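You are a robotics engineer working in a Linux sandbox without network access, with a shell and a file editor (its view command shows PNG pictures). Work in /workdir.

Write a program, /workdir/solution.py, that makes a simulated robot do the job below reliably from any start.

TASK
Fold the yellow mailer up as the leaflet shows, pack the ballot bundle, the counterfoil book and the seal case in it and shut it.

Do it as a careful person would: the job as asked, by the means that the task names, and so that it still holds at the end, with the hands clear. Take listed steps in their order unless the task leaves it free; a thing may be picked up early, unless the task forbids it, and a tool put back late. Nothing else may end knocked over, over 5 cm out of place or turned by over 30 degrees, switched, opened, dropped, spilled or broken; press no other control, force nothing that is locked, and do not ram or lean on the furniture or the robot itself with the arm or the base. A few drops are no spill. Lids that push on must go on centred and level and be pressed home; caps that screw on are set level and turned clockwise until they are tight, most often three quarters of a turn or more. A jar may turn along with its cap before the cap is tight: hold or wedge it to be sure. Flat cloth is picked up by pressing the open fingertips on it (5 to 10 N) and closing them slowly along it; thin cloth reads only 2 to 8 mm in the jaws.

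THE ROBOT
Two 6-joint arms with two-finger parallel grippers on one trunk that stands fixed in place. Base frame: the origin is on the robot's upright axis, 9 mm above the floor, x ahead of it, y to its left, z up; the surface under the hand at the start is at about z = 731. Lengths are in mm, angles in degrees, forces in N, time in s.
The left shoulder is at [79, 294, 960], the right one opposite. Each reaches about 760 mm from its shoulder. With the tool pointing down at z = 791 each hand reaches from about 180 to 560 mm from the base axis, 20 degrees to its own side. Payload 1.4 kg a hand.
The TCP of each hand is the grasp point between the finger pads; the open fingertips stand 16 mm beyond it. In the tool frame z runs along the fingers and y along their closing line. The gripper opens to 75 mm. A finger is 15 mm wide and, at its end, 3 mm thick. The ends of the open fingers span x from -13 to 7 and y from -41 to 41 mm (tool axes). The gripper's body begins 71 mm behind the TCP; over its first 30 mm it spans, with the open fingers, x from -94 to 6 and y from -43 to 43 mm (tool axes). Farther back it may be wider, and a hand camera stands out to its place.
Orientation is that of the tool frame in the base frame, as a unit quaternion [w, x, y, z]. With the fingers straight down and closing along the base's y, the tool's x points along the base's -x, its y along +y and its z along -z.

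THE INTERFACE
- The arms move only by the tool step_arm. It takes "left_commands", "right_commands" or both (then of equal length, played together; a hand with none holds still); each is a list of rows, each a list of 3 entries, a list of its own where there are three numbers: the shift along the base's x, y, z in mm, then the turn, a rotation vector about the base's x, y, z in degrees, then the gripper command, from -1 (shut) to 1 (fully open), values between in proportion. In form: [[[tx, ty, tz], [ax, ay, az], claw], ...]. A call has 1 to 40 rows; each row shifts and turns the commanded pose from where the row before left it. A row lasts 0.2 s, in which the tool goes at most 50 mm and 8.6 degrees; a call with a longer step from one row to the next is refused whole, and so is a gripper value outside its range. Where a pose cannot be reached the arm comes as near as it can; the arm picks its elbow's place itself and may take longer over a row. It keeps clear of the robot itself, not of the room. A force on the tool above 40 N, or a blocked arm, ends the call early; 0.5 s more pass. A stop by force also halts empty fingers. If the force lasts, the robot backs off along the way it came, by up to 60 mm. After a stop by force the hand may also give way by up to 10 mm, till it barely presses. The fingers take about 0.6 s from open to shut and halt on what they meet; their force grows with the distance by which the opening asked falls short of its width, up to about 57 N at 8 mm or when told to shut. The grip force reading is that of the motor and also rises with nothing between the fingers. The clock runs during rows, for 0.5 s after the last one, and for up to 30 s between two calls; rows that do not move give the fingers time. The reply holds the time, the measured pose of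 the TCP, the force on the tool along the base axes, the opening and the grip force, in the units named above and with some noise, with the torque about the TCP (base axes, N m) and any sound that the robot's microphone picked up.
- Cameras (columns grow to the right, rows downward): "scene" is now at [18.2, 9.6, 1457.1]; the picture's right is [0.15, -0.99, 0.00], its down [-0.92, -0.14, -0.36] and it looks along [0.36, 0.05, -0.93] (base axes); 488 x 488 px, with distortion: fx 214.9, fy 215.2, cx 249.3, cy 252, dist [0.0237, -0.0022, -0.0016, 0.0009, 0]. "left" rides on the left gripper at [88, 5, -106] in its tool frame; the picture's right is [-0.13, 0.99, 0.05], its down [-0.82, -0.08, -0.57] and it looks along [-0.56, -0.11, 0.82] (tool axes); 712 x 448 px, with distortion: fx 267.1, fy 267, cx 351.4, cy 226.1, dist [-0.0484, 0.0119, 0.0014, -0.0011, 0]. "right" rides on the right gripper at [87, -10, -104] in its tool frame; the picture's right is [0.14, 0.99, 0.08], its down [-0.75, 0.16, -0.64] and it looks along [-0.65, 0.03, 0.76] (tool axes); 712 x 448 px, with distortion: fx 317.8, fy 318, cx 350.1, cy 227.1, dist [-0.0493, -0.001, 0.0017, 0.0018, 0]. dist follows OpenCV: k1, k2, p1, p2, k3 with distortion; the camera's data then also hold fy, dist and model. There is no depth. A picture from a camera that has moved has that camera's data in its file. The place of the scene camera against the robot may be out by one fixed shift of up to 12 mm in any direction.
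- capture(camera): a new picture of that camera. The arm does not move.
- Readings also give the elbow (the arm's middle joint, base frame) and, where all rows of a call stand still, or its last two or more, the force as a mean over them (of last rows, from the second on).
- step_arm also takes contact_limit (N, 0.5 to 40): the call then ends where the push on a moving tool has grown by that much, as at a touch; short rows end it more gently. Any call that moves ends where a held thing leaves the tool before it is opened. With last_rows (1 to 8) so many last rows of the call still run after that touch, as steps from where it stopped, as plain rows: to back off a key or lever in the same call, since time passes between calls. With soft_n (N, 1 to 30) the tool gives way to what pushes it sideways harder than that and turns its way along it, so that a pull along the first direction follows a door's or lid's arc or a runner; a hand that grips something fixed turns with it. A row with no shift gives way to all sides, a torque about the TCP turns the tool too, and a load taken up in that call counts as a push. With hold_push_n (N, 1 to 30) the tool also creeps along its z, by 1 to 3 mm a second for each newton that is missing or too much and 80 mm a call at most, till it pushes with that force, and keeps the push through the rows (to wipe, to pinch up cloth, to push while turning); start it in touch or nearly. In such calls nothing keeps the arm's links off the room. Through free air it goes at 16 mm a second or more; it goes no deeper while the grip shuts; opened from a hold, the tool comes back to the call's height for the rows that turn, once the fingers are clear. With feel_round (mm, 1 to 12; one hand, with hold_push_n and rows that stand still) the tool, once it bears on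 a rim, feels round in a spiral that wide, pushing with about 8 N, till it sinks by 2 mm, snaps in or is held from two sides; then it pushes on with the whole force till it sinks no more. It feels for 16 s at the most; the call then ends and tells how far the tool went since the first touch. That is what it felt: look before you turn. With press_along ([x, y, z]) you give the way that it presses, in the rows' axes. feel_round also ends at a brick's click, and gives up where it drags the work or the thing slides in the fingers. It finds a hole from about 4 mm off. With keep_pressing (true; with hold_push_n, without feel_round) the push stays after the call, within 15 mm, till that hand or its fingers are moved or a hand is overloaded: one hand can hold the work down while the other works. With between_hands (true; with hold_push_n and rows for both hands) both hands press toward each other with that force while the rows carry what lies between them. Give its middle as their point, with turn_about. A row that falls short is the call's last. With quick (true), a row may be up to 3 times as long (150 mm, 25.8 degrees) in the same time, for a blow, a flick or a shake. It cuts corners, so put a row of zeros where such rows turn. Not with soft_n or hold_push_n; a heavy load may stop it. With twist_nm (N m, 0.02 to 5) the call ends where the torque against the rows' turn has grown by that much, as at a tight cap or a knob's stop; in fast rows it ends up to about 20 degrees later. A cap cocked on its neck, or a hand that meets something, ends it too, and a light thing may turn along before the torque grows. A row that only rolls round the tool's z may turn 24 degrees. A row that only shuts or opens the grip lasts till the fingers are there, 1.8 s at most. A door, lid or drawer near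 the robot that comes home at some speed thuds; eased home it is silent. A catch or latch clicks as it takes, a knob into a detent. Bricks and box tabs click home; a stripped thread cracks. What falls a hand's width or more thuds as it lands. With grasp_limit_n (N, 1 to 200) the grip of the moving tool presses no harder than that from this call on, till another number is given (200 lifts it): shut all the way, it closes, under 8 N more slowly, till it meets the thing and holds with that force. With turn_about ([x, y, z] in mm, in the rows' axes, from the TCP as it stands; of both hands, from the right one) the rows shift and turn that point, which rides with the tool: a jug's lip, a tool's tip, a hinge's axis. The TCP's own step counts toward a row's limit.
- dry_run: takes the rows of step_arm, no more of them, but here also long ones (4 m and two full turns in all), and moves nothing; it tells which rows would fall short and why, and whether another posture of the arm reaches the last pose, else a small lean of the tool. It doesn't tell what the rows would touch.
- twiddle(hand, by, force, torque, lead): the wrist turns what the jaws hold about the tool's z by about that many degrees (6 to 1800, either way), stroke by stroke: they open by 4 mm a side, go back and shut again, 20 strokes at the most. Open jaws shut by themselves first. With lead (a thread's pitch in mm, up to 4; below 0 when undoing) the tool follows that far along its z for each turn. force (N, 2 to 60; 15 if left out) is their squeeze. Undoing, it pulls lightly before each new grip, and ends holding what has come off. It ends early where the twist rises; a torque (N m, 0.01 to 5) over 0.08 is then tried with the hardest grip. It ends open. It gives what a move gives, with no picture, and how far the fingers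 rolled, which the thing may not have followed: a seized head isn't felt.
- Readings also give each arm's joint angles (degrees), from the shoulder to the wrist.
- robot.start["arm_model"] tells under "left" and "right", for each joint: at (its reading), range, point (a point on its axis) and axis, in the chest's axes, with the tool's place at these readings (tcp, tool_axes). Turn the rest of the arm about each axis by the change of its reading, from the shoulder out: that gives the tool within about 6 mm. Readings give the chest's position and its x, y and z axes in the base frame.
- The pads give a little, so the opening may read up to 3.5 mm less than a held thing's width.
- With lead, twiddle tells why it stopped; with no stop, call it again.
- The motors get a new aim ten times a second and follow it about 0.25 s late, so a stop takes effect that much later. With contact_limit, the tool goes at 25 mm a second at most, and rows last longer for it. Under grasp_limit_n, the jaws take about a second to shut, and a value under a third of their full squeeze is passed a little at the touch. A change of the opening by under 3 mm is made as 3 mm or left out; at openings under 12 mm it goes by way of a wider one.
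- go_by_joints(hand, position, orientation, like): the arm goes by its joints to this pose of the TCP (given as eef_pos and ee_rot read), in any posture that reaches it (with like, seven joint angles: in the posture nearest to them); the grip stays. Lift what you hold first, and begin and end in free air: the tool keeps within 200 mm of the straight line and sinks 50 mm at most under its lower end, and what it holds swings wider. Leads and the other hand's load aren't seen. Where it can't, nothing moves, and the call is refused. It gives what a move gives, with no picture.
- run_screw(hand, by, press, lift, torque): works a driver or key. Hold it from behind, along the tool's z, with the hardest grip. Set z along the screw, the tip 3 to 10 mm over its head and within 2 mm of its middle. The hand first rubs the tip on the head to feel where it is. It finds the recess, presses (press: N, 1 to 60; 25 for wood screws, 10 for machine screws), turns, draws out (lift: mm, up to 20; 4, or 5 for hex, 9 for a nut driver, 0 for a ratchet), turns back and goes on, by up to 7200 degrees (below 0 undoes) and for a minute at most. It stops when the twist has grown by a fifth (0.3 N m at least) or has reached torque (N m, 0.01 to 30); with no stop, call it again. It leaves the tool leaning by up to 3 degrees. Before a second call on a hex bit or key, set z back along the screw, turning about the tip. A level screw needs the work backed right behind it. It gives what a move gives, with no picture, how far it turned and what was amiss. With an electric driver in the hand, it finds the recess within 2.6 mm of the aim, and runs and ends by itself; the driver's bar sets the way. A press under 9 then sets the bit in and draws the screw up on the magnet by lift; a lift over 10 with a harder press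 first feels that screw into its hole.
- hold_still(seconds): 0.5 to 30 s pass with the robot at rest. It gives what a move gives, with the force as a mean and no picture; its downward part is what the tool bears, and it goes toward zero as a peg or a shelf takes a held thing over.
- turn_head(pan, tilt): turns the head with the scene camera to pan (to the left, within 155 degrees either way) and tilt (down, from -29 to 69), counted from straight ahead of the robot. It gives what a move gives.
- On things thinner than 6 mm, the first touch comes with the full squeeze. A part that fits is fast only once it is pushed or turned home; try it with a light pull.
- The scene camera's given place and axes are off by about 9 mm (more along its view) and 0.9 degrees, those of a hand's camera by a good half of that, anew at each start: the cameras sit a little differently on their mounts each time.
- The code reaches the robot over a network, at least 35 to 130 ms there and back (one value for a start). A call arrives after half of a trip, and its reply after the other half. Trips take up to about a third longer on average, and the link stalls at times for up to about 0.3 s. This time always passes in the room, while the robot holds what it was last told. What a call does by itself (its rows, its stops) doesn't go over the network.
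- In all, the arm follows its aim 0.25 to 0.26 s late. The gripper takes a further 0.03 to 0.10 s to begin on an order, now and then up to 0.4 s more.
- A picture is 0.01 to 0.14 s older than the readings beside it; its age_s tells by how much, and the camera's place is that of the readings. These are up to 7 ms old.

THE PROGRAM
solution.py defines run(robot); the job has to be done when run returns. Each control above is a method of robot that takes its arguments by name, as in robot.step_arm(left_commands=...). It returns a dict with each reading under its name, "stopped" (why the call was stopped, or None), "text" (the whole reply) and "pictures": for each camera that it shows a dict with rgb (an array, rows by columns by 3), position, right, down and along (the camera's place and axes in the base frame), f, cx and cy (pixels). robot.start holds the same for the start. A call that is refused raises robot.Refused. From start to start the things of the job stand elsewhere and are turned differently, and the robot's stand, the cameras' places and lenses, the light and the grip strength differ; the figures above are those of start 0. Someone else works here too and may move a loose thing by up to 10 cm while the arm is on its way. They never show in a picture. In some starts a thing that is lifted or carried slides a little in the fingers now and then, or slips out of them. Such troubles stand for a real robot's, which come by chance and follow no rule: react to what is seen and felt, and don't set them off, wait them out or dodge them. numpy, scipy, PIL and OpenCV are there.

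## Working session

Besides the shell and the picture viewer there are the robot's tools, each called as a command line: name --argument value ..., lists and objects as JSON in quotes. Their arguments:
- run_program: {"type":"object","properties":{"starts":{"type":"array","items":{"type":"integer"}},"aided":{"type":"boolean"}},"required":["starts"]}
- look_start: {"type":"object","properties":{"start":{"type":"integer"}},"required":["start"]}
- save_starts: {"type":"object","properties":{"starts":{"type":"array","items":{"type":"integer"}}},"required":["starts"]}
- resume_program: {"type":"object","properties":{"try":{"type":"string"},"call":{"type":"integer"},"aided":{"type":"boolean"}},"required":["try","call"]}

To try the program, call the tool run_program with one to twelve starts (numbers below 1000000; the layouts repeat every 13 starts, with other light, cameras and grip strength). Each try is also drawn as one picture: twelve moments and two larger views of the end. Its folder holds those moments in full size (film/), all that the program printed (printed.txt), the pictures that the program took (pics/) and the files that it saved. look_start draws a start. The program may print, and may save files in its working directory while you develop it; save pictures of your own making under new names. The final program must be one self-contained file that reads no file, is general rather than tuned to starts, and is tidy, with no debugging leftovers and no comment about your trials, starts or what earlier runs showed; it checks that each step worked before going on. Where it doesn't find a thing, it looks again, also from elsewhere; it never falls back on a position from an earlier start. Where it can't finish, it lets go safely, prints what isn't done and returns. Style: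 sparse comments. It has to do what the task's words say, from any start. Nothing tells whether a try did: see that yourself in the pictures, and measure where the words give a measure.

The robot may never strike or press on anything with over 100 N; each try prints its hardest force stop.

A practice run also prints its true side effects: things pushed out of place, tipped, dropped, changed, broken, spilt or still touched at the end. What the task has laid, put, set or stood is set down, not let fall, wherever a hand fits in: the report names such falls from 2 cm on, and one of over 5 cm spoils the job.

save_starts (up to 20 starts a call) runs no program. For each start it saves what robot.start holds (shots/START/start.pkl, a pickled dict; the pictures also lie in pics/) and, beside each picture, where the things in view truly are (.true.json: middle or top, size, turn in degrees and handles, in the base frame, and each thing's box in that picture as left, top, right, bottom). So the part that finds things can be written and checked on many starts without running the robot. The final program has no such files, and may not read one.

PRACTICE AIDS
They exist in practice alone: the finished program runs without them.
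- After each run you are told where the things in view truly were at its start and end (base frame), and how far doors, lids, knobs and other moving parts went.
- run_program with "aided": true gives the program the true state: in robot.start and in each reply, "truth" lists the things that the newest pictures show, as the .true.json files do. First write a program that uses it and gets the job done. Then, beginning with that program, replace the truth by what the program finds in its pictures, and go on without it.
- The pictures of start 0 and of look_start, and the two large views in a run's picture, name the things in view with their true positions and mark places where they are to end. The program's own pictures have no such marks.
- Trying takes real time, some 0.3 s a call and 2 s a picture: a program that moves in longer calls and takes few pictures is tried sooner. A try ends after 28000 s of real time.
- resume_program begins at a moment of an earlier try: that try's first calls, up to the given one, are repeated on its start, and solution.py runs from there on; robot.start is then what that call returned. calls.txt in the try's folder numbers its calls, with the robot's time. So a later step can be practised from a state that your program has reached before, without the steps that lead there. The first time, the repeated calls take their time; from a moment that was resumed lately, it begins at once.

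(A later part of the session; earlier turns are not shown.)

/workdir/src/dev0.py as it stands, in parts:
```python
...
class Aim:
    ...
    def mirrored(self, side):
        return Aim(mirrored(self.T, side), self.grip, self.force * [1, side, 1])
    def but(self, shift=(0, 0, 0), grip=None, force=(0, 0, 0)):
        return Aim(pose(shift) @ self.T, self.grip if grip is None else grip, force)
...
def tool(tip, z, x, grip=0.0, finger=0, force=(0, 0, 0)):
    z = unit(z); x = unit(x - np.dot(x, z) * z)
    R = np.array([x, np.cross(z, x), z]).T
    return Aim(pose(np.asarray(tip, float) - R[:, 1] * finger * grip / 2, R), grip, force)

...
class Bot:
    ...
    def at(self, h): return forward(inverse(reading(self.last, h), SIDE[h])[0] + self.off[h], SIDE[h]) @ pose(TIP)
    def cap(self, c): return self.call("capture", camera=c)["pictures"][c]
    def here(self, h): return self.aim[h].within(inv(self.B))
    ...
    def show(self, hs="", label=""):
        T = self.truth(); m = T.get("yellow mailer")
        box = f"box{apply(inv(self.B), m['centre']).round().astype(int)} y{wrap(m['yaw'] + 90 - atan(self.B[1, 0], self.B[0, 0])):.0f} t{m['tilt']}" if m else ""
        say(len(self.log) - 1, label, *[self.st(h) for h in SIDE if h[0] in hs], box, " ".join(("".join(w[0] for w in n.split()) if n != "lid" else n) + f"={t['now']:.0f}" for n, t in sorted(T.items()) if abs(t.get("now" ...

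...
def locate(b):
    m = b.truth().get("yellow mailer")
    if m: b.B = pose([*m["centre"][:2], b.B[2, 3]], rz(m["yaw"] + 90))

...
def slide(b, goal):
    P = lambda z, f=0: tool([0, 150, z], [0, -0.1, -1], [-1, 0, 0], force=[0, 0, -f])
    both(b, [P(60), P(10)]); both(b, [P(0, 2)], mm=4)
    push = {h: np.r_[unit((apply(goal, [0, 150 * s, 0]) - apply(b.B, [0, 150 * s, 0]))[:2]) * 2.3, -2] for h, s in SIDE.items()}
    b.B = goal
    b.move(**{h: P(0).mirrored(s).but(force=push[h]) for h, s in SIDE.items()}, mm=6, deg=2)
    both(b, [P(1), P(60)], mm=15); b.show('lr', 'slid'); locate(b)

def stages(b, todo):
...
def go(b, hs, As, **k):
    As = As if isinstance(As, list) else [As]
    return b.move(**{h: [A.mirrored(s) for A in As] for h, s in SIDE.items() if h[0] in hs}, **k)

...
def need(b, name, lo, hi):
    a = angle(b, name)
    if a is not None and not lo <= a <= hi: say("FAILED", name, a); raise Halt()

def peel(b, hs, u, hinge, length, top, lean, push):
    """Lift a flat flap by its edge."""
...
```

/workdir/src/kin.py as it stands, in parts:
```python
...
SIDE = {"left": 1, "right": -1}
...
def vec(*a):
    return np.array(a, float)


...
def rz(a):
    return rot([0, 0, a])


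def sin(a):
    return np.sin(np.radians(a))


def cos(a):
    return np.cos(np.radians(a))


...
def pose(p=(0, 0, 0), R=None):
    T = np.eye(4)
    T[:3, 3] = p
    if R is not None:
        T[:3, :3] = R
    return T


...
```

```bash
cd /workdir && ls && cat mk.sh && cat src/kin.py && cat src/dev0.py
```

```text
__pycache__
crop.py
exp
fake.py
last.sh
mk.sh
pics
runs
sheet.py
shots
solution.py
src
start0
tmp
#!/bin/bash
cat src/kin.py src/dev0.py "$@" > solution.py && python3 -m py_compile solution.py
import numpy as np
import cv2
from scipy.spatial.transform import Rotation
from scipy.optimize import least_squares
from scipy import ndimage

SIDE = {"left": 1, "right": -1}
DOWN = np.diag([-1.0, 1.0, -1.0])
MIRROR = np.diag([1.0, -1.0, 1.0])
LIMITS = np.array([[-148, 173], [-88, 118], [2, 175], [-88, 88], [2, 178], [-118, 118]], float)
Q_REF = np.array([0, 0, 90, 90, 90, 0.0])
JOINT_AT = np.array([[60, 300, 919], [80, 300, 960], [80, 300, 1224],
                     [325, 300, 1284], [325, 300, 1210], [325, 300, 1210]], float)
JOINT_AXIS = np.array([[0, 0, -1], [0, 1, 0], [0, 1, 0], [0, 1, 0], [1, 0, 0], [0, 0, 1]], float)
TCP_REF = np.array([281, 300, 1043.7])


def vec(*a):
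    return np.array(a, float)


def unit(v):
    return np.asarray(v, float) / np.linalg.norm(v)


def rot(v):
    return cv2.Rodrigues(np.radians(np.asarray(v, float)))[0]


def rotvec(R):
    return Rotation.from_matrix(R).as_rotvec(degrees=True)


def rx(a):
    return rot([a, 0, 0])


def ry(a):
    return rot([0, a, 0])


def rz(a):
    return rot([0, 0, a])


def sin(a):
    return np.sin(np.radians(a))


def cos(a):
    return np.cos(np.radians(a))


def atan(y, x):
    return np.degrees(np.arctan2(y, x))


def wrap(a):
    return (a + 180) % 360 - 180


def pose(p=(0, 0, 0), R=None):
    T = np.eye(4)
    T[:3, 3] = p
    if R is not None:
        T[:3, :3] = R
    return T


def inv(T):
    return pose(-T[:3, :3].T @ T[:3, 3], T[:3, :3].T)


def apply(T, pts):
    return np.asarray(pts, float) @ T[:3, :3].T + T[:3, 3]


def about(point, turn):
    R = rot(turn)
    return pose(np.asarray(point, float) - R @ point, R)


def mirrored(T, side=-1):
    M = np.diag([1.0, side, 1.0, 1.0])
    return M @ T @ M


def blend(A, B, s):
    return pose(A[:3, 3] + s * (B[:3, 3] - A[:3, 3]), rot(s * rotvec(B[:3, :3] @ A[:3, :3].T)) @ A[:3, :3])


def links(q):
    frames, T = [], np.eye(4)
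    for at, axis, a in zip(JOINT_AT, JOINT_AXIS, q - Q_REF):
        T = T @ about(at, axis * a)
        frames.append(T)
    return frames


def forward(q, side):
    return mirrored(links(q)[-1] @ pose(TCP_REF, DOWN), side)


def inverse(T, side):
    """Joint angles for a tool pose, and how many degrees they keep from their ends."""
    T = mirrored(T, side)
    w = apply(T, [-44, 0, -166.3]) - [60, 300, 960]
    turn = atan(w[1], w[0])
    M = rz(-turn) @ T[:3, :3] @ DOWN
    pitch, swing, roll = atan(M[0, 2], M[2, 2]), atan(-M[1, 2], np.hypot(M[1, 0], M[1, 1])), atan(M[1, 0], M[1, 1])
    r, z = np.hypot(w[0], w[1]) - 20 + 74 * sin(pitch), w[2] + 74 * cos(pitch)
    fore, span = np.hypot(245, 60), np.hypot(r, z)
    bend = np.degrees(np.arccos(np.clip((span ** 2 - 264 ** 2 - fore ** 2) / (2 * 264 * fore), -1, 1)))
    q2 = atan(r, z) - atan(fore * sin(bend), 264 + fore * cos(bend))
    q3 = bend + atan(60, 245)
    q = vec(-turn, q2, q3, pitch + 180 - q2 - q3, 90 + swing, roll)
    return q, min(np.min(q - LIMITS[:, 0]), np.min(LIMITS[:, 1] - q), 264 + fore - span)


def jacobian(q, side, point):
    """Millimetres that a point of the hand goes for each radian of each joint."""
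    flip = vec(1, side, 1)
    return np.array([np.cross(T[:3, :3] @ axis, point * flip - apply(T, at)) * flip
                     for T, at, axis in zip(links(q), JOINT_AT, JOINT_AXIS)]).T
import pickle, time, builtins
np.set_printoptions(precision=1, suppress=True, linewidth=200)
_out = []
def say(*a): _out.append(" ".join(str(vec(*x.values())) if isinstance(x, dict) else f'{x:.1f}' if isinstance(x, float) else str(x) for x in a))

def reading(reply, h):
    w, x, y, z = reply[h + "_ee_rot"]
    return pose(reply[h + "_eef_pos"], Rotation.from_quat([x, y, z, w]).as_matrix())

LAG = vec(0.25, 0.9, 0.55, 0.3, 0.37, 0.35)
TIP = vec(-1, 0, 15.5)

GAIN = vec(80, 80, 80, 10, 10, 10)

class Aim:
    """Pose of the point between the fingertips, the opening, and the force to put on what they touch."""
    def __init__(self, T, grip=0.0, force=(0, 0, 0)):
        self.T, self.grip, self.force = T, grip, np.asarray(force, float)
    def within(self, F):
        return Aim(F @ self.T, self.grip, F[:3, :3] @ self.force)
    def mirrored(self, side):
        return Aim(mirrored(self.T, side), self.grip, self.force * [1, side, 1])
    def but(self, shift=(0, 0, 0), grip=None, force=(0, 0, 0)):
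        return Aim(pose(shift) @ self.T, self.grip if grip is None else grip, force)
    def toward(self, o, s):
        return Aim(blend(self.T, o.T, s), self.grip + s * (o.grip - self.grip), self.force + s * (o.force - self.force))

def tool(tip, z, x, grip=0.0, finger=0, force=(0, 0, 0)):
    z = unit(z); x = unit(x - np.dot(x, z) * z)
    R = np.array([x, np.cross(z, x), z]).T
    return Aim(pose(np.asarray(tip, float) - R[:, 1] * finger * grip / 2, R), grip, force)

class Halt(Exception): pass

class Bot:
    def __init__(self, robot):
        self.robot = robot
        self.last = robot.start
        self.off = {"left": vec(0.34, 0.48, 0.13, -0.7, 1.58, 0.8), "right": vec(-0.33, 1.4, -1.73, 1.8, 1.74, 1.8)}
        self.cmd = {h: reading(robot.start, h) for h in SIDE}
        self.aim = {h: Aim(self.at(h), min(75, robot.start[h + '_opening'])) for h in SIDE}
        self.dir = {h: np.zeros(6) for h in SIDE}
        self.grip = {h: float(np.clip(robot.start[h + "_opening"], 0, 75)) for h in SIDE}
        self.log = [dict(call="start", reply=robot.start, tag="", last=robot.start)]
        self.tag = ""
        self.t0 = time.time()
        self.B = np.eye(4)
        self.known = {}
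    def call(self, name, **kw):
        r = getattr(self.robot, name)(**kw)
        if "left_eef_pos" in r: self.last = r
        self.log.append(dict(call=name, kw=kw, reply=r, tag=self.tag, last=self.last, wall=time.time() - self.t0))
        return r
    def save(self):
        pickle.dump(self.log, open("log.pkl", "wb"))
        open("out.txt", "w").write("\n".join(_out) + "\n")
    def at(self, h): return forward(inverse(reading(self.last, h), SIDE[h])[0] + self.off[h], SIDE[h]) @ pose(TIP)
    def cap(self, c): return self.call("capture", camera=c)["pictures"][c]
    def here(self, h): return self.aim[h].within(inv(self.B))
    def move(self, left=None, right=None, mm=30, deg=6, rest=0, world=False, **kw):
        F = np.eye(4) if world else self.B
        paths = {h: [A.within(F) for A in (p if isinstance(p, list) else [p])] or [self.aim[h]] for h, p in (("left", left), ("right", right)) if p is not None}
        cur = {h: self.aim[h] for h in paths}
        steps = {h: [cur[h]] for h in paths}
        for i in range(max(map(len, paths.values()))):
            goal = {h: p[min(i, len(p) - 1)] for h, p in paths.items()}
            n = max(max(np.linalg.norm(goal[h].T[:3, 3] - cur[h].T[:3, 3]) / mm, np.linalg.norm(rotvec(goal[h].T[:3, :3] @ cur[h].T[:3, :3].T)) / deg,
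                        np.linalg.norm(goal[h].force - cur[h].force) / 2, abs(goal[h].grip - cur[h].grip) / 25) for h in paths)
            n = max(1, int(np.ceil(n)))
            for h in paths:
                steps[h] += [cur[h].toward(goal[h], (k + 1) / n) for k in range(n)]
            cur = goal
        cmds = {}
        for h in paths:
            steps[h] += [cur[h]] * rest
            iks = [inverse(A.T @ pose(-TIP), SIDE[h]) for A in steps[h]]
            w = min(iks, key=lambda k: k[1])
            if w[1] < 1: say("!! reach", self.tag, h, w)
            cmds[h] = [self.cmd[h]]
            for (q0, _), (q1, _), A in zip(iks, iks[1:], steps[h][1:]):
                J = jacobian(q1, SIDE[h], A.T[:3, 3])
                give = J.T @ A.force / 1000 / GAIN
                give = np.degrees(give) / max(1, np.linalg.norm(J @ give) / 42)
                self.dir[h] = np.clip(self.dir[h] + (q1 - q0) / 0.25, -1, 1)
                cmds[h].append(forward(q1 - self.off[h] + LAG * self.dir[h] + give, SIDE[h]))
        total = len(steps[h]) - 1
        for a in range(0, total, 40):
            b = min(a + 40, total)
            rows = {h + "_commands": [[(B[:3, 3] - A[:3, 3]).tolist(), rotvec(B[:3, :3] @ A[:3, :3].T).tolist(), S.grip / 37.5 - 1] for A, B, S in zip(cmds[h][a:b], cmds[h][a + 1:b + 1], steps[h][a + 1:b + 1])] for h in paths}
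            r = self.call("step_arm", **rows, quick=True, **kw)
            extra = [l for l in r["text"].split("\n") if not l.startswith(("t:", "left_", "right_", "chest", "head pan", "left joints allow", "right joints allow", "stops so"))]
            if extra or r["stopped"]: say("  >>", len(self.log) - 1, self.tag, extra)
            if r["stopped"] or "out of reach" in r["text"]:
                for h in paths: self.cmd[h] = reading(r, h); self.aim[h] = Aim(self.at(h), steps[h][b].grip)
                self.log[-1]["cmd"] = dict(self.cmd)
                raise Halt()
            for h in paths: self.cmd[h] = cmds[h][b]; self.aim[h] = steps[h][b]
            self.log[-1].update(cmd=dict(self.cmd), aim={h: A.T for h, A in self.aim.items()}, at={h: self.at(h) for h in SIDE}, B=self.B)
        return r
    def tip(self, h): return (inv(self.B) @ self.at(h))[:3, 3]
    def err(self, h): return self.tip(h) - self.here(h).T[:3, 3]
    def st(self, h):
        return f"{h[0]}{self.tip(h)} e{self.err(h)} F{(self.B[:3, :3].T @ self.last[h + '_ft_force']).round().astype(int)}"
    def truth(self):
        return {t["name"].replace("yellow mailer ", ""): t for t in self.log[-1]["reply"].get("truth", [])}
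    def show(self, hs="", label=""):
        T = self.truth(); m = T.get("yellow mailer")
        box = f"box{apply(inv(self.B), m['centre']).round().astype(int)} y{wrap(m['yaw'] + 90 - atan(self.B[1, 0], self.B[0, 0])):.0f} t{m['tilt']}" if m else ""
        say(len(self.log) - 1, label, *[self.st(h) for h in SIDE if h[0] in hs], box, " ".join(("".join(w[0] for w in n.split()) if n != "lid" else n) + f"={t['now']:.0f}" for n, t in sorted(T.items()) if abs(t.get("now", 0)) > 0.5))

def run(robot):
    b = Bot(robot)
    try:
        main(b)
    except Halt:
        b.cap('left'); b.cap('right'); b.cap('scene'); b.show('lr', 'HALT')
    finally:
        say("wall", round(time.time() - b.t0))
        b.save()

def locate(b):
    m = b.truth().get("yellow mailer")
    if m: b.B = pose([*m["centre"][:2], b.B[2, 3]], rz(m["yaw"] + 90))

def both(b, As, **k): return b.move(left=As, right=[A.mirrored(-1) for A in As], **k)

def slide(b, goal):
    P = lambda z, f=0: tool([0, 150, z], [0, -0.1, -1], [-1, 0, 0], force=[0, 0, -f])
    both(b, [P(60), P(10)]); both(b, [P(0, 2)], mm=4)
    push = {h: np.r_[unit((apply(goal, [0, 150 * s, 0]) - apply(b.B, [0, 150 * s, 0]))[:2]) * 2.3, -2] for h, s in SIDE.items()}
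    b.B = goal
    b.move(**{h: P(0).mirrored(s).but(force=push[h]) for h, s in SIDE.items()}, mm=6, deg=2)
    both(b, [P(1), P(60)], mm=15); b.show('lr', 'slid'); locate(b)

def stages(b, todo):
    import glob
    first = 0
    if b.robot.start["t"] > 0:
        for f in sorted(glob.glob("/workdir/runs/*/marks.pkl"))[::-1]:
            hit = [m for m in pickle.load(open(f, "rb")) if abs(m["t"] - b.robot.start["t"]) < 0.3]
            if hit: break
        m = hit[0]; first = m["next"]
        b.cmd, b.dir, b.B = m["cmd"], m["dir"], m["B"]; b.aim = {h: Aim(*a) for h, a in m["aim"].items()}
        b.log += [b.log[0]] * m["call"]
    marks = []
    for i, f in list(enumerate(todo))[first:]:
        say("--", i); f()
        b.call("hold_still", seconds=0.5)
        marks.append(dict(t=b.last["t"], next=i + 1, cmd=dict(b.cmd), dir=dict(b.dir), B=b.B, aim={h: (a.T, a.grip, a.force) for h, a in b.aim.items()}, call=len(b.log) - 1))
        if "FAKE" not in globals(): pickle.dump(marks, open("marks.pkl", "wb"))
        b.show("", f"== mark t={b.last['t']:.0f}")

def go(b, hs, As, **k):
    As = As if isinstance(As, list) else [As]
    return b.move(**{h: [A.mirrored(s) for A in As] for h, s in SIDE.items() if h[0] in hs}, **k)

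def angle(b, name):
    return b.truth().get(name, {}).get("now")

def need(b, name, lo, hi):
    a = angle(b, name)
    if a is not None and not lo <= a <= hi: say("FAILED", name, a); raise Halt()

def peel(b, hs, u, hinge, length, top, lean, push):
    """Lift a flat flap by its edge."""
    at = lambda v, z, f=(0, 0, 0): tool([u, v, z], [lean, -sin(15), -cos(15)], [-1, 0, 0], 20, 1, f)
    e = hinge + length
    H = [h for h in SIDE if h[0] in hs]
    for down in (3, 4, 5):
        go(b, hs, [at(e + 5, 40), at(e + 5, 8)]); go(b, hs, at(e + 5, -7), mm=4); b.show(hs)
        z0 = {h: -7 + b.err(h)[2] for h in H}
        for h in H: b.aim[h] = b.aim[h].but([0, 0, z0[h] + 7])
        low = lambda path, **k: b.move(**{h: [A.but([0, 0, z0[h]], force=A.force).mirrored(SIDE[h]) for A in path] for h in z0}, mm=4, **k)
        low([at(e + 5, 0, [0, 0, -down]), at(e, 0, [0, -down - 1, -down]), at(e, 0, [0, -push - down / 2, -down])]); b.show(hs, z0)
        arc = lambda a: at(hinge + length * cos(a), length * sin(a), rx(a) @ [0, -push, min(a / 20, 1)])
        low([arc(0), arc(top / 3)]); b.show(hs)
        if all(b.err(h)[1] * SIDE[h] > -10 for h in H): break
        locate(b)
    else: raise Halt()
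    low([arc(a) for a in np.linspace(top / 2, top, 3)]); b.show(hs, "peeled")
    go(b, hs, [at(hinge + length * cos(top), length * sin(top)), at(e + 10, length * sin(top))], mm=8)
```

```bash
cd /workdir && cat exp/f2.py && cat last.sh && cat fake.py
```

```text
def anchor(b,h,u,v,z=(0.1,-0.4,-1),x=(-0.3,1,0),f=20):
    H=lambda zz,f=0:tool([u,v,zz],z,x,force=[0,0,-f])
    go(b,h,[H(90),H(10)]);go(b,h,H(1,f),mm=5)
def leave(b,h,*ds):
    H=[n for n in SIDE if n[0]==h][0];A=b.here(H).mirrored(SIDE[H])
    go(b,h,[A.but()]+[A.but(d) for d in ds],mm=20)
def page(w,v=125,r=160,f=(0,0)):
    er,n=vec(cos(w),0,sin(w)),vec(-sin(w),0,cos(w))
    el=np.interp(w,[0,30,90,165],[35,8,15,45]);az=np.interp(w,[0,30,90,165],[20,12,0,0])
    return tool(vec(66.5,v,0)+r*er-n*np.interp(w,[0,30,90,165],[-2,14,14,4]),[cos(el)*sin(az),-cos(el)*cos(az),-sin(el)],[-1,0,0],force=f[0]*n-f[1]*er)
def back1(b):
    locate(b);anchor(b,'r',30,10);peel(b,'l',222,96.7,64,30,.4,5);locate(b);b.show()
def back2(b):
    go(b,'l',[page(0,175).but([0,0,20]),page(0,170),page(0,135)],mm=8);b.show('l')
    for ws in((10,20),(30,45),(60,75,85)): go(b,'l',[page(w,f=(2,0)) for w in ws],mm=10);b.show('l',ws[-1])
    b.cap('left');b.cap('scene')
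    go(b,'l',[page(w) for w in (70,50,30)],mm=15);b.show('l')
    leave(b,'r',[0,0,50]);locate(b);anchor(b,'r',10,180,(0.2,-0.45,-1),(-1,0.2,0))
    for ws in((45,60),(75,90),(105,120),(135,150),(160,),(170,),(175,)): go(b,'l',[page(w,f=(2,1)) for w in ws],mm=10);b.show('l',ws[-1])
    b.cap('scene');b.cap('right')
    go(b,'l',[page(w) for w in (160,140,120,100,80)],mm=12);b.show('l')
    leave(b,'l',[0,90,0]);leave(b,'r',[0,0,50]);b.cap('scene');b.show()
def main(b):
    b.B=pose([376.4,-17.4,732.7],rz(-7.6))
    stages(b,[lambda:(slide(b,pose([372,0,732.7],rz(2))),b.cap('scene')),lambda:back1(b),lambda:back2(b)])
#!/bin/bash
d=$(ls -dt runs/*/ | head -1); echo $d; cat $d/out.txt | cut -c1-${1:-220}
# offline check of solution.py: reach, self-collision and table clearance with an ideal robot
import sys,pickle,numpy as np
from scipy.spatial import cKDTree
exec(open('solution.py').read())
def edges(lo,hi,n=7):
    P=[];c=np.array([lo,hi],float)
    for ax in range(3):
        for i in(0,1):
            for j in(0,1):
                p=np.zeros((n,3));p[:,ax]=np.linspace(c[0,ax],c[1,ax],n);p[:,(ax+1)%3]=c[i,(ax+1)%3];p[:,(ax+2)%3]=c[j,(ax+2)%3];P.append(p)
    return np.vstack(P)
def cloud(p):
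    bx0,bx1,by,bz0,bz1,fy,fx,fz,cx0,cx1,cy,cz0,cz1,mr,mz,ty=p
    P=[edges([bx0,-by,bz0],[bx1,by,bz1]),edges([cx0,-cy,cz0],[cx1,cy,cz1],4),edges([-44-mr,-mr,-101],[-44+mr,mr,mz]),np.linspace([0,0,-110],[88,0,-110],6)]
    for s in(1,-1): P+=[np.linspace([3,s*ty,16],[6,s*fy,fz],8),np.linspace([-7,s*ty,16],[fx,s*fy,fz],8),np.linspace([6,s*fy,fz],[fx,s*fy,fz],6)]
    return np.vstack(P)
CL=cloud([-104,6,54,-63,-117,76,-95,-59,63,104,22,-99,-138,28,-225,45]);TREE=cKDTree(CL)
REAL=np.vstack([edges([-94,-45,-71],[6,45,-101]),edges([65,-22,-90],[105,22,-130])])
def plate(T):
    P=apply(T,CL);dx=P[:,0]-152;dz=np.maximum(800-P[:,2],P[:,2]-850)
    return (np.hypot(np.maximum(dx,0),np.maximum(dz,0))+np.minimum(np.maximum(dx,dz),0)).min()
def hands(A,B): return TREE.query(apply(inv(A)@B,CL))[0].min()-5
class Fake:
    Refused=ValueError
    def __init__(s,n=0):
        s.start=pickle.load(open(f'shots/{n}/start.pkl','rb'));s.T={h:reading(s.start,h) for h in SIDE};s.n=0;s.t=0
    def reply(s):
        r=dict(s.start,stopped=None,text='',truth=[],t=s.t);s.n+=1
        for h in SIDE:
            x,y,z,w=Rotation.from_matrix(s.T[h][:3,:3]).as_quat();r[h+'_ee_rot']=[w,x,y,z];r[h+'_eef_pos']=s.T[h][:3,3].copy()
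        return r
    def step_arm(s,left_commands=None,right_commands=None,**kw):
        C={'left':left_commands,'right':right_commands};W={}
        for i in range(len(left_commands or right_commands)):
            s.t+=.2
            for h in SIDE:
                if C[h]:
                    s.T[h]=pose(s.T[h][:3,3]+C[h][i][0],rot(C[h][i][1])@s.T[h][:3,:3])
                    for k,v in((h+' plate',plate(s.T[h])),(h+' table',apply(s.T[h],REAL)[:,2].min()-731)): W[k]=min(W.get(k,999),v)
            W['hands']=min(W.get('hands',999),hands(*s.T.values()))
        s.t+=.5
        w={k:round(v) for k,v in W.items() if v<12}
        if w: print('call',s.n+1,w)
        return s.reply()
    def hold_still(s,seconds): s.t+=seconds;return s.reply()
    def __getattr__(s,k): return lambda **kw:s.reply()
if __name__=='__main__':
    FAKE=True
    Bot.save=lambda s:None;Bot.err=lambda s,h:vec(0,0,6)
    f=Fake();run(f);print('\n'.join(l for l in _out if '!!' in l));print('time',round(f.t),'calls',f.n)
```

run_program --starts '[0]' --aided true

```text
start 0: the program ran to its end; ended at 37 s after 23 calls; force stops 0; side effects: returns is still touched; picture: runs/026_start0/film.png
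truly, at the start (base frame, mm): yellow mailer middle [376.0, -17.0, 733.0], turned -98.0 degrees; ballot bundle middle [529.0, 334.0, 739.0], turned 98.0 degrees; yellow mailer inside top [380.0, -18.0, 734.0], turned -98.0 degrees; counterfoil book middle [549.0, -268.0, 739.0], turned 46.0 degrees; seal case middle [283.0, 393.0, 739.0], turned 85.0 degrees; yellow mailer left inner wall middle [406.0, 205.0, 733.0], turned to 0.0 degrees (shut 90.0, open 0.0); yellow mailer left wall top middle [401.0, 166.0, 733.0], turned to 0.0 degrees (shut 90.0, open 0.0); yellow mailer left front ear middle [294.0, 130.0, 733.0], turned to -0.0 degrees (shut 90.0, open 0.0); yellow mailer left outer wall middle [396.0, 126.0, 733.0], turned to 0.0 degrees (shut 90.0, open 0.0); yellow mailer left back ear middle [495.0, 103.0, 733.0], turned to 0.0 degrees (shut 90.0, open 0.0); yellow mailer front wall middle [275.0, -4.0, 733.0], turned to 0.0 degrees (shut 90.0, open 0.0); yellow mailer right inner wall middle [347.0, -240.0, 733.0], turned to 0.0 degrees (shut 90.0, open 0.0); yellow mailer right wall top middle [352.0, -201.0, 733.0], turned to 0.0 degrees (shut 90.0, open 0.0); yellow mailer back wall middle [479.0, -31.0, 733.0], turned to 0.0 degrees (shut 90.0, open 0.0); yellow mailer left lid wing middle [596.0, 79.0, 733.0], turned to 0.0 degrees (shut 90.0, open 0.0); yellow mailer right outer wall middle [357.0, -161.0, 733.0], turned to -0.0 degrees (shut 90.0, open 0.0)
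truly, at the end (base frame, mm): yellow mailer middle [379.0, -5.0, 733.0], turned -95.0 degrees; yellow mailer inside top [383.0, -5.0, 734.0], turned -95.0 degrees; counterfoil book middle [549.0, -268.0, 739.0], turned 46.0 degrees; seal case middle [283.0, 393.0, 739.0], turned 85.0 degrees; yellow mailer left lid wing middle [594.0, 102.0, 733.0], turned to -0.0 degrees (shut 90.0, open 0.0); yellow mailer back wall middle [482.0, -13.0, 733.0], turned to 0.0 degrees (shut 90.0, open 0.0); yellow mailer left back ear middle [492.0, 121.0, 733.0], turned to 0.0 degrees (shut 90.0, open 0.0); yellow mailer lid middle [583.0, -22.0, 733.0], turned to -0.0 degrees (shut 90.0, open 0.0); yellow mailer right outer wall middle [367.0, -149.0, 733.0], turned to 0.0 degrees (shut 90.0, open 0.0); yellow mailer front wall middle [277.0, 4.0, 733.0], turned to 0.0 degrees (shut 90.0, open 0.0); yellow mailer right back ear middle [469.0, -148.0, 733.0], turned to 0.0 degrees (shut 90.0, open 0.0); yellow mailer tuck flap middle [680.0, -30.0, 733.0], turned to 0.0 degrees (shut 90.0, open 0.0); yellow mailer right wall top middle [364.0, -189.0, 733.0], turned to 0.0 degrees (shut 90.0, open 0.0); yellow mailer left outer wall middle [392.0, 140.0, 733.0], turned to -0.0 degrees (shut 90.0, open 0.0); yellow mailer right front ear middle [267.0, -131.0, 733.0], turned to 0.0 degrees (shut 90.0, open 0.0); yellow mailer left front ear middle [289.0, 139.0, 733.0], turned to 0.0 degrees (shut 90.0, open 0.0)
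truly, parts that move: yellow mailer left inner wall turns from 90 (shut) to 0 (open) degrees: 0 at the start, 0 to 0 on the way, 0 at the end; yellow mailer left wall top turns from 90 (shut) to 0 (open) degrees: 0 at the start, 0 to 0 on the way, 0 at the end; yellow mailer left front ear turns from 90 (shut) to 0 (open) degrees: -0 at the start, -0 to -0 on the way, 0 at the end; yellow mailer left outer wall turns from 90 (shut) to 0 (open) degrees: 0 at the start, 0 to 0 on the way, -0 at the end; yellow mailer left back ear turns from 90 (shut) to 0 (open) degrees: 0 at the start, 0 to 0 on the way, 0 at the end; yellow mailer front wall turns from 90 (shut) to 0 (open) degrees: 0 at the start, 0 to 0 on the way, 0 at the end; yellow mailer right inner wall turns from 90 (shut) to 0 (open) degrees: 0 at the start, 0 to 0 on the way, 0 at the end; yellow mailer right wall top turns from 90 (shut) to 0 (open) degrees: 0 at the start, 0 to 0 on the way, 0 at the end
```

```bash
cd /workdir && ./last.sh
```

```text
runs/026_start0/
-- 0
4 slid l[  0.2 151.3  61. ] e[0.2 1.3 1. ] F[-1  0 -1] r[  -0.9 -148.4   60.9] e[-0.9  1.6  0.9] F[ 0  0 -1] box[ 8 -3  0] y-5 t0 
6 == mark t=9 box[0 0 0] y0 t0 
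-- 1
10  l[221.1 158.    0.8] e[-0.9  2.   5.2] F[-3  0  3] box[0 0 0] y0 t0 
11 [-1.8] l[220.7 143.    1.4] e[-1.3 -8.1  0.6] F[-3  6  2] box[-1 -1  0] y-1 t0 
12  l[223.3 139.8   9.5] e[  1.3 -10.2  -2.4] F[ 2  3 -2] box[-1 -2  0] y-2 t0 llw=5
14  l[219.7 149.9   3.4] e[-2.3 -6.2  7.8] F[1 0 4] box[0 0 0] y0 t0 
15 [0.8] l[214.3 119.7   4.4] e[ -7.7 -31.3   1. ] F[-4  2  2] box[0 0 0] y0 t0 
16  l[218.3 113.9  18.8] e[ -3.7 -36.2   4.3] F[ 1  1 -2] box[0 0 0] y0 t0 
18  l[218.6 154.4   2.4] e[-3.4 -1.6  6.9] F[-3  1  4] box[0 0 0] y0 t0 
19 [-0.1] l[217.9 147.    3.1] e[-4.1 -4.   0.6] F[1 6 5] box[0 0 0] y0 t0 
20  l[216.  110.5  16.5] e[ -6.  -39.6   3. ] F[ 3 -1 -1] box[0 0 0] y0 t0 
23 HALT l[216.  110.5  16.5] e[ -6.  -39.6   3. ] F[ 3 -1 -1] r[ 25.2 -11.4   1.9] e[-6.  -4.5  0.9] F[-2 -2 15] box[0 0 0] y0 t0 
wall 45
```

```bash
cd /workdir && python3 - <<'E'
s=open('src/dev0.py').read()
s=s.replace("at(e + 5, 40), at(e + 5, 8)]); go(b, hs, at(e + 5, -7)","at(e + 14, 40), at(e + 11, 8)]); go(b, hs, at(e + 10, -7)").replace("low([at(e + 5, 0, [0, 0, -down])","low([at(e + 10, 0, [0, 0, -down])").replace("SIDE[h] > -10 for","SIDE[h] > -20 for")
open('src/dev0.py','w').write(s)
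E
./mk.sh exp/f2.py
```

```text
(no output)
```

run_program --starts '[0]' --aided true

```text
start 0: the program ran to its end; ended at 72 s after 39 calls; force stops 0; side effects: returns right side is still touched; picture: runs/027_start0/film.png
truly, at the start (base frame, mm): yellow mailer middle [376.0, -17.0, 733.0], turned -98.0 degrees; ballot bundle middle [529.0, 334.0, 739.0], turned 98.0 degrees; yellow mailer inside top [380.0, -18.0, 734.0], turned -98.0 degrees; counterfoil book middle [549.0, -268.0, 739.0], turned 46.0 degrees; seal case middle [283.0, 393.0, 739.0], turned 85.0 degrees; yellow mailer left inner wall middle [406.0, 205.0, 733.0], turned to 0.0 degrees (shut 90.0, open 0.0); yellow mailer left wall top middle [401.0, 166.0, 733.0], turned to 0.0 degrees (shut 90.0, open 0.0); yellow mailer left front ear middle [294.0, 130.0, 733.0], turned to -0.0 degrees (shut 90.0, open 0.0); yellow mailer left outer wall middle [396.0, 126.0, 733.0], turned to 0.0 degrees (shut 90.0, open 0.0); yellow mailer left back ear middle [495.0, 103.0, 733.0], turned to 0.0 degrees (shut 90.0, open 0.0); yellow mailer front wall middle [275.0, -4.0, 733.0], turned to 0.0 degrees (shut 90.0, open 0.0); yellow mailer right inner wall middle [347.0, -240.0, 733.0], turned to 0.0 degrees (shut 90.0, open 0.0); yellow mailer right wall top middle [352.0, -201.0, 733.0], turned to 0.0 degrees (shut 90.0, open 0.0); yellow mailer back wall middle [479.0, -31.0, 733.0], turned to 0.0 degrees (shut 90.0, open 0.0); yellow mailer left lid wing middle [596.0, 79.0, 733.0], turned to 0.0 degrees (shut 90.0, open 0.0); yellow mailer right outer wall middle [357.0, -161.0, 733.0], turned to -0.0 degrees (shut 90.0, open 0.0)
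truly, at the end (base frame, mm): yellow mailer middle [382.0, -3.0, 733.0], turned -95.0 degrees; ballot bundle middle [529.0, 334.0, 739.0], turned 98.0 degrees; yellow mailer inside top [386.0, -4.0, 734.0], turned -95.0 degrees; counterfoil book middle [549.0, -268.0, 739.0], turned 46.0 degrees; seal case middle [283.0, 393.0, 739.0], turned 85.0 degrees; yellow mailer right wall top middle [365.0, -187.0, 733.0], turned to 0.3 degrees (shut 90.0, open 0.0); yellow mailer right inner wall middle [362.0, -226.0, 733.0], turned to 0.0 degrees (shut 90.0, open 0.0); yellow mailer right outer wall middle [369.0, -148.0, 733.0], turned to -0.0 degrees (shut 90.0, open 0.0); yellow mailer right front ear middle [268.0, -129.0, 733.0], turned to 0.0 degrees (shut 90.0, open 0.0); yellow mailer right back ear middle [471.0, -147.0, 733.0], turned to 0.0 degrees (shut 90.0, open 0.0); yellow mailer left back ear middle [495.0, 122.0, 733.0], turned to 0.0 degrees (shut 90.0, open 0.0); yellow mailer left wall top middle [398.0, 181.0, 733.0], turned to 0.0 degrees (shut 90.0, open 0.0); yellow mailer left outer wall middle [395.0, 141.0, 733.0], turned to -0.0 degrees (shut 90.0, open 0.0); yellow mailer left lid wing middle [597.0, 102.0, 733.0], turned to 0.0 degrees (shut 90.0, open 0.0); yellow mailer left inner wall middle [402.0, 220.0, 733.0], turned to -0.0 degrees (shut 90.0, open 0.0); yellow mailer front wall middle [280.0, 6.0, 733.0], turned to 0.0 degrees (shut 90.0, open 0.0)
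truly, parts that move: yellow mailer left inner wall turns from 90 (shut) to 0 (open) degrees: 0 at the start, 0 to 0 on the way, -0 at the end; yellow mailer left wall top turns from 90 (shut) to 0 (open) degrees: 0 at the start, 0 to 0 on the way, 0 at the end; yellow mailer left front ear turns from 90 (shut) to 0 (open) degrees: -0 at the start, -0 to -0 on the way, 0 at the end; yellow mailer left outer wall turns from 90 (shut) to 0 (open) degrees: 0 at the start, 0 to 0 on the way, -0 at the end; yellow mailer left back ear turns from 90 (shut) to 0 (open) degrees: 0 at the start, 0 to 0 on the way, 0 at the end; yellow mailer front wall turns from 90 (shut) to 0 (open) degrees: 0 at the start, 0 to 0 on the way, 0 at the end; yellow mailer right inner wall turns from 90 (shut) to 0 (open) degrees: 0 at the start, 0 to 0 on the way, 0 at the end; yellow mailer right wall top turns from 90 (shut) to 0 (open) degrees: 0 at the start, 0 to 0.3 on the way, 0.3 at the end
```

```bash
cd /workdir && ./last.sh
```

```text
runs/027_start0/
-- 0
4 slid l[  0.6 151.6  61.5] e[0.6 1.6 1.5] F[-1  0 -1] r[  -0.4 -147.1   60.7] e[-0.4  2.9  0.7] F[ 0  0 -1] box[ 8 -2  0] y-4 t0 
6 == mark t=9 box[0 0 0] y0 t0 
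-- 1
10  l[218.5 162.3   0.6] e[-3.5  1.3  5. ] F[-4  1  4] box[0 0 0] y0 t0 
11 [-2.] l[217.7 144.7   1.2] e[-4.3 -6.3  0.5] F[-4  6  3] box[0 0 0] y-1 t0 
12  l[221.3 141.2   7.8] e[-0.7 -8.9 -3.9] F[ 1  3 -2] box[ 1 -1  0] y-2 t0 llw=4
13 peeled l[213.3 112.   29.7] e[ -8.7 -30.5  -2.9] F[-1  0  0] box[ 1 -1  0] y-2 t0 llw=1
14  box[0 0 0] y0 t0 llw=1
15 == mark t=28 box[0 0 0] y0 t0 llw=1
-- 2
16  l[229.2 137.5   1.4] e[ 2.7  2.5 -0.6] F[0 0 0] box[1 0 0] y-1 t0 
17 20 l[219.3 123.8  58.2] e[-0.5 -1.2 11.6] F[ 5  1 -1] box[1 0 0] y-1 t0 
18 45 l[184.8 125.  110. ] e[-4.7  0.   6.8] F[ 1 -1 -1] box[1 0 0] y-1 t0 
19 85 l[ 89.7 123.4 159.8] e[-4.7 -1.6  1.6] F[4 1 0] box[1 0 0] y-1 t0 
22  l[211.3 125.9  67.1] e[-0.8  0.9 -0.8] F[-2 -1  3] box[1 0 0] y-1 t0 
26 60 l[152.2 122.4 132.2] e[-6.5 -2.6  0.7] F[ 5  2 -2] box[0 0 0] y0 t0 
27 90 l[ 73.2 123.8 150.8] e[-7.3 -1.2 -9.2] F[ 1 -1  0] box[0 0 0] y0 t0 
28 120 l[-10.9 126.4 136.1] e[-6.   1.4 -7.5] F[2 1 0] box[0 0 0] y0 t0 
29 150 l[-72.  129.3  79.2] e[-3.   4.3 -6. ] F[1 0 0] box[0 0 0] y0 t0 
30 160 l[-83.  128.4  51.4] e[-0.8  3.4 -7.7] F[0 1 1] box[0 0 0] y0 t0 
31 170 l[-88.7 129.   26.2] e[ 1.6  4.  -5.6] F[0 1 1] box[0 0 0] y0 t0 
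32 175 l[-90.7 129.2  11.9] e[ 1.8  4.2 -6. ] F[0 1 2] box[0 0 0] y0 t0 
35  l[106.9 125.8 155.9] e[-1.2  0.8  0.8] F[0 1 1] box[0 0 0] y0 t0 
!! reach  left (array([ -8.6,  86.9,  13.8, 118.6,  18. , -41.1]), np.float64(-30.586748665959234))
  >> 36  ['left hand out of reach, approached as far as the arm can: row 4 (row 4: joint 4 at its end (1 is at the shoulder); short by 18.0 mm and 0.0 degrees)']
39 HALT l[107.9 161.4 153.9] e[0. 0. 0.] F[-3 -2 -1] r[   2.3 -182.3   -0.7] e[-7.7 -2.3 -1.7] F[ 0 -1 17] box[0 0 0] y0 t0 
wall 86
```

```bash
cd /workdir && cat > exp/f3.py <<'E'
def anchor(b,h,u,v,z=(0.1,-0.4,-1),x=(-0.3,1,0),f=20):
    H=lambda zz,f=0:tool([u,v,zz],z,x,force=[0,0,-f])
    go(b,h,[H(70),H(10)]);go(b,h,H(1,f),mm=5)
def leave(b,h,*ds):
    H=[n for n in SIDE if n[0]==h][0];A=b.here(H).mirrored(SIDE[H])
    go(b,h,[A.but()]+[A.but(d) for d in ds],mm=20)
def page(w,v=125,r=150,f=(0,0),hinge=66.5):
    er,n=vec(cos(w),0,sin(w)),vec(-sin(w),0,cos(w))
    el=np.interp(w,[0,30,90,165],[35,10,15,45]);az=np.interp(w,[0,30,90,165],[20,15,10,0])
    return tool(vec(hinge,v,0)+(r+66.5-hinge)*er-n*np.interp(w,[0,30,90,165],[-2,14,14,4]),[cos(el)*sin(az),-cos(el)*cos(az),-sin(el)],[-1,0,0],force=f[0]*n-f[1]*er)
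def s1(b):
    locate(b);peel(b,'lr',210,96.7,64,32,.22,5);locate(b);b.show();need(b,'left lid wing',5,90)
def s2(b):
    anchor(b,'r',-85,10)
    go(b,'l',[page(0,180).but([0,0,20]),page(0,175),page(0,130)],mm=8);b.show('l')
    for ws in((5,10),(20,30),(45,60)): go(b,'l',[page(w,f=(1,0),hinge=-66.5) for w in ws],mm=15);b.show('l',ws[-1])
    b.cap('scene')
    go(b,'l',[page(w,hinge=-66.5) for w in (45,30,15,8)],mm=20);b.show('l')
    leave(b,'r',[0,0,60]);locate(b);anchor(b,'r',5,15,(0.5,-0.35,-1),(-0.1,1,0));b.show('lr')
def s3(b):
    for ws in((20,30),(45,60),(75,90),(105,118)): go(b,'l',[page(w,f=(2,w/100)) for w in ws],mm=12);b.show('l',ws[-1])
    b.cap('scene')
    leave(b,'r',[-15,10,30],[-50,200,50]);b.show('l')
    for ws in((135,150),(160,),(170,),(175,)): go(b,'l',[page(w,f=(2,1)) for w in ws],mm=10);b.show('l',ws[-1])
    b.cap('scene');b.cap('right')
    go(b,'l',[page(w) for w in (160,140,120,100,90)],mm=12);b.show('l')
    leave(b,'l',[0,60,0]);b.cap('scene');b.show()
def main(b):
    b.B=pose([376.4,-17.4,732.7],rz(-7.6))
    stages(b,[lambda:(slide(b,pose([345,0,732.7],rz(2))),b.cap('scene')),lambda:s1(b),lambda:s2(b),lambda:s3(b)])
E
./mk.sh exp/f3.py && python3 fake.py
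```

```text
call 15 {'right plate': 10}
call 33 {'left plate': 2}
call 34 {'left plate': -3}
call 35 {'left plate': -5}
call 38 {'left plate': 4}

time 72 calls 41
```

```bash
cd /workdir && sed -i 's/\[20,15,10,0\]/[20,15,10,-10]/' exp/f3.py && ./mk.sh exp/f3.py && python3 fake.py
```

```text
call 15 {'right plate': 10}
call 35 {'left plate': 12}

time 72 calls 41
```

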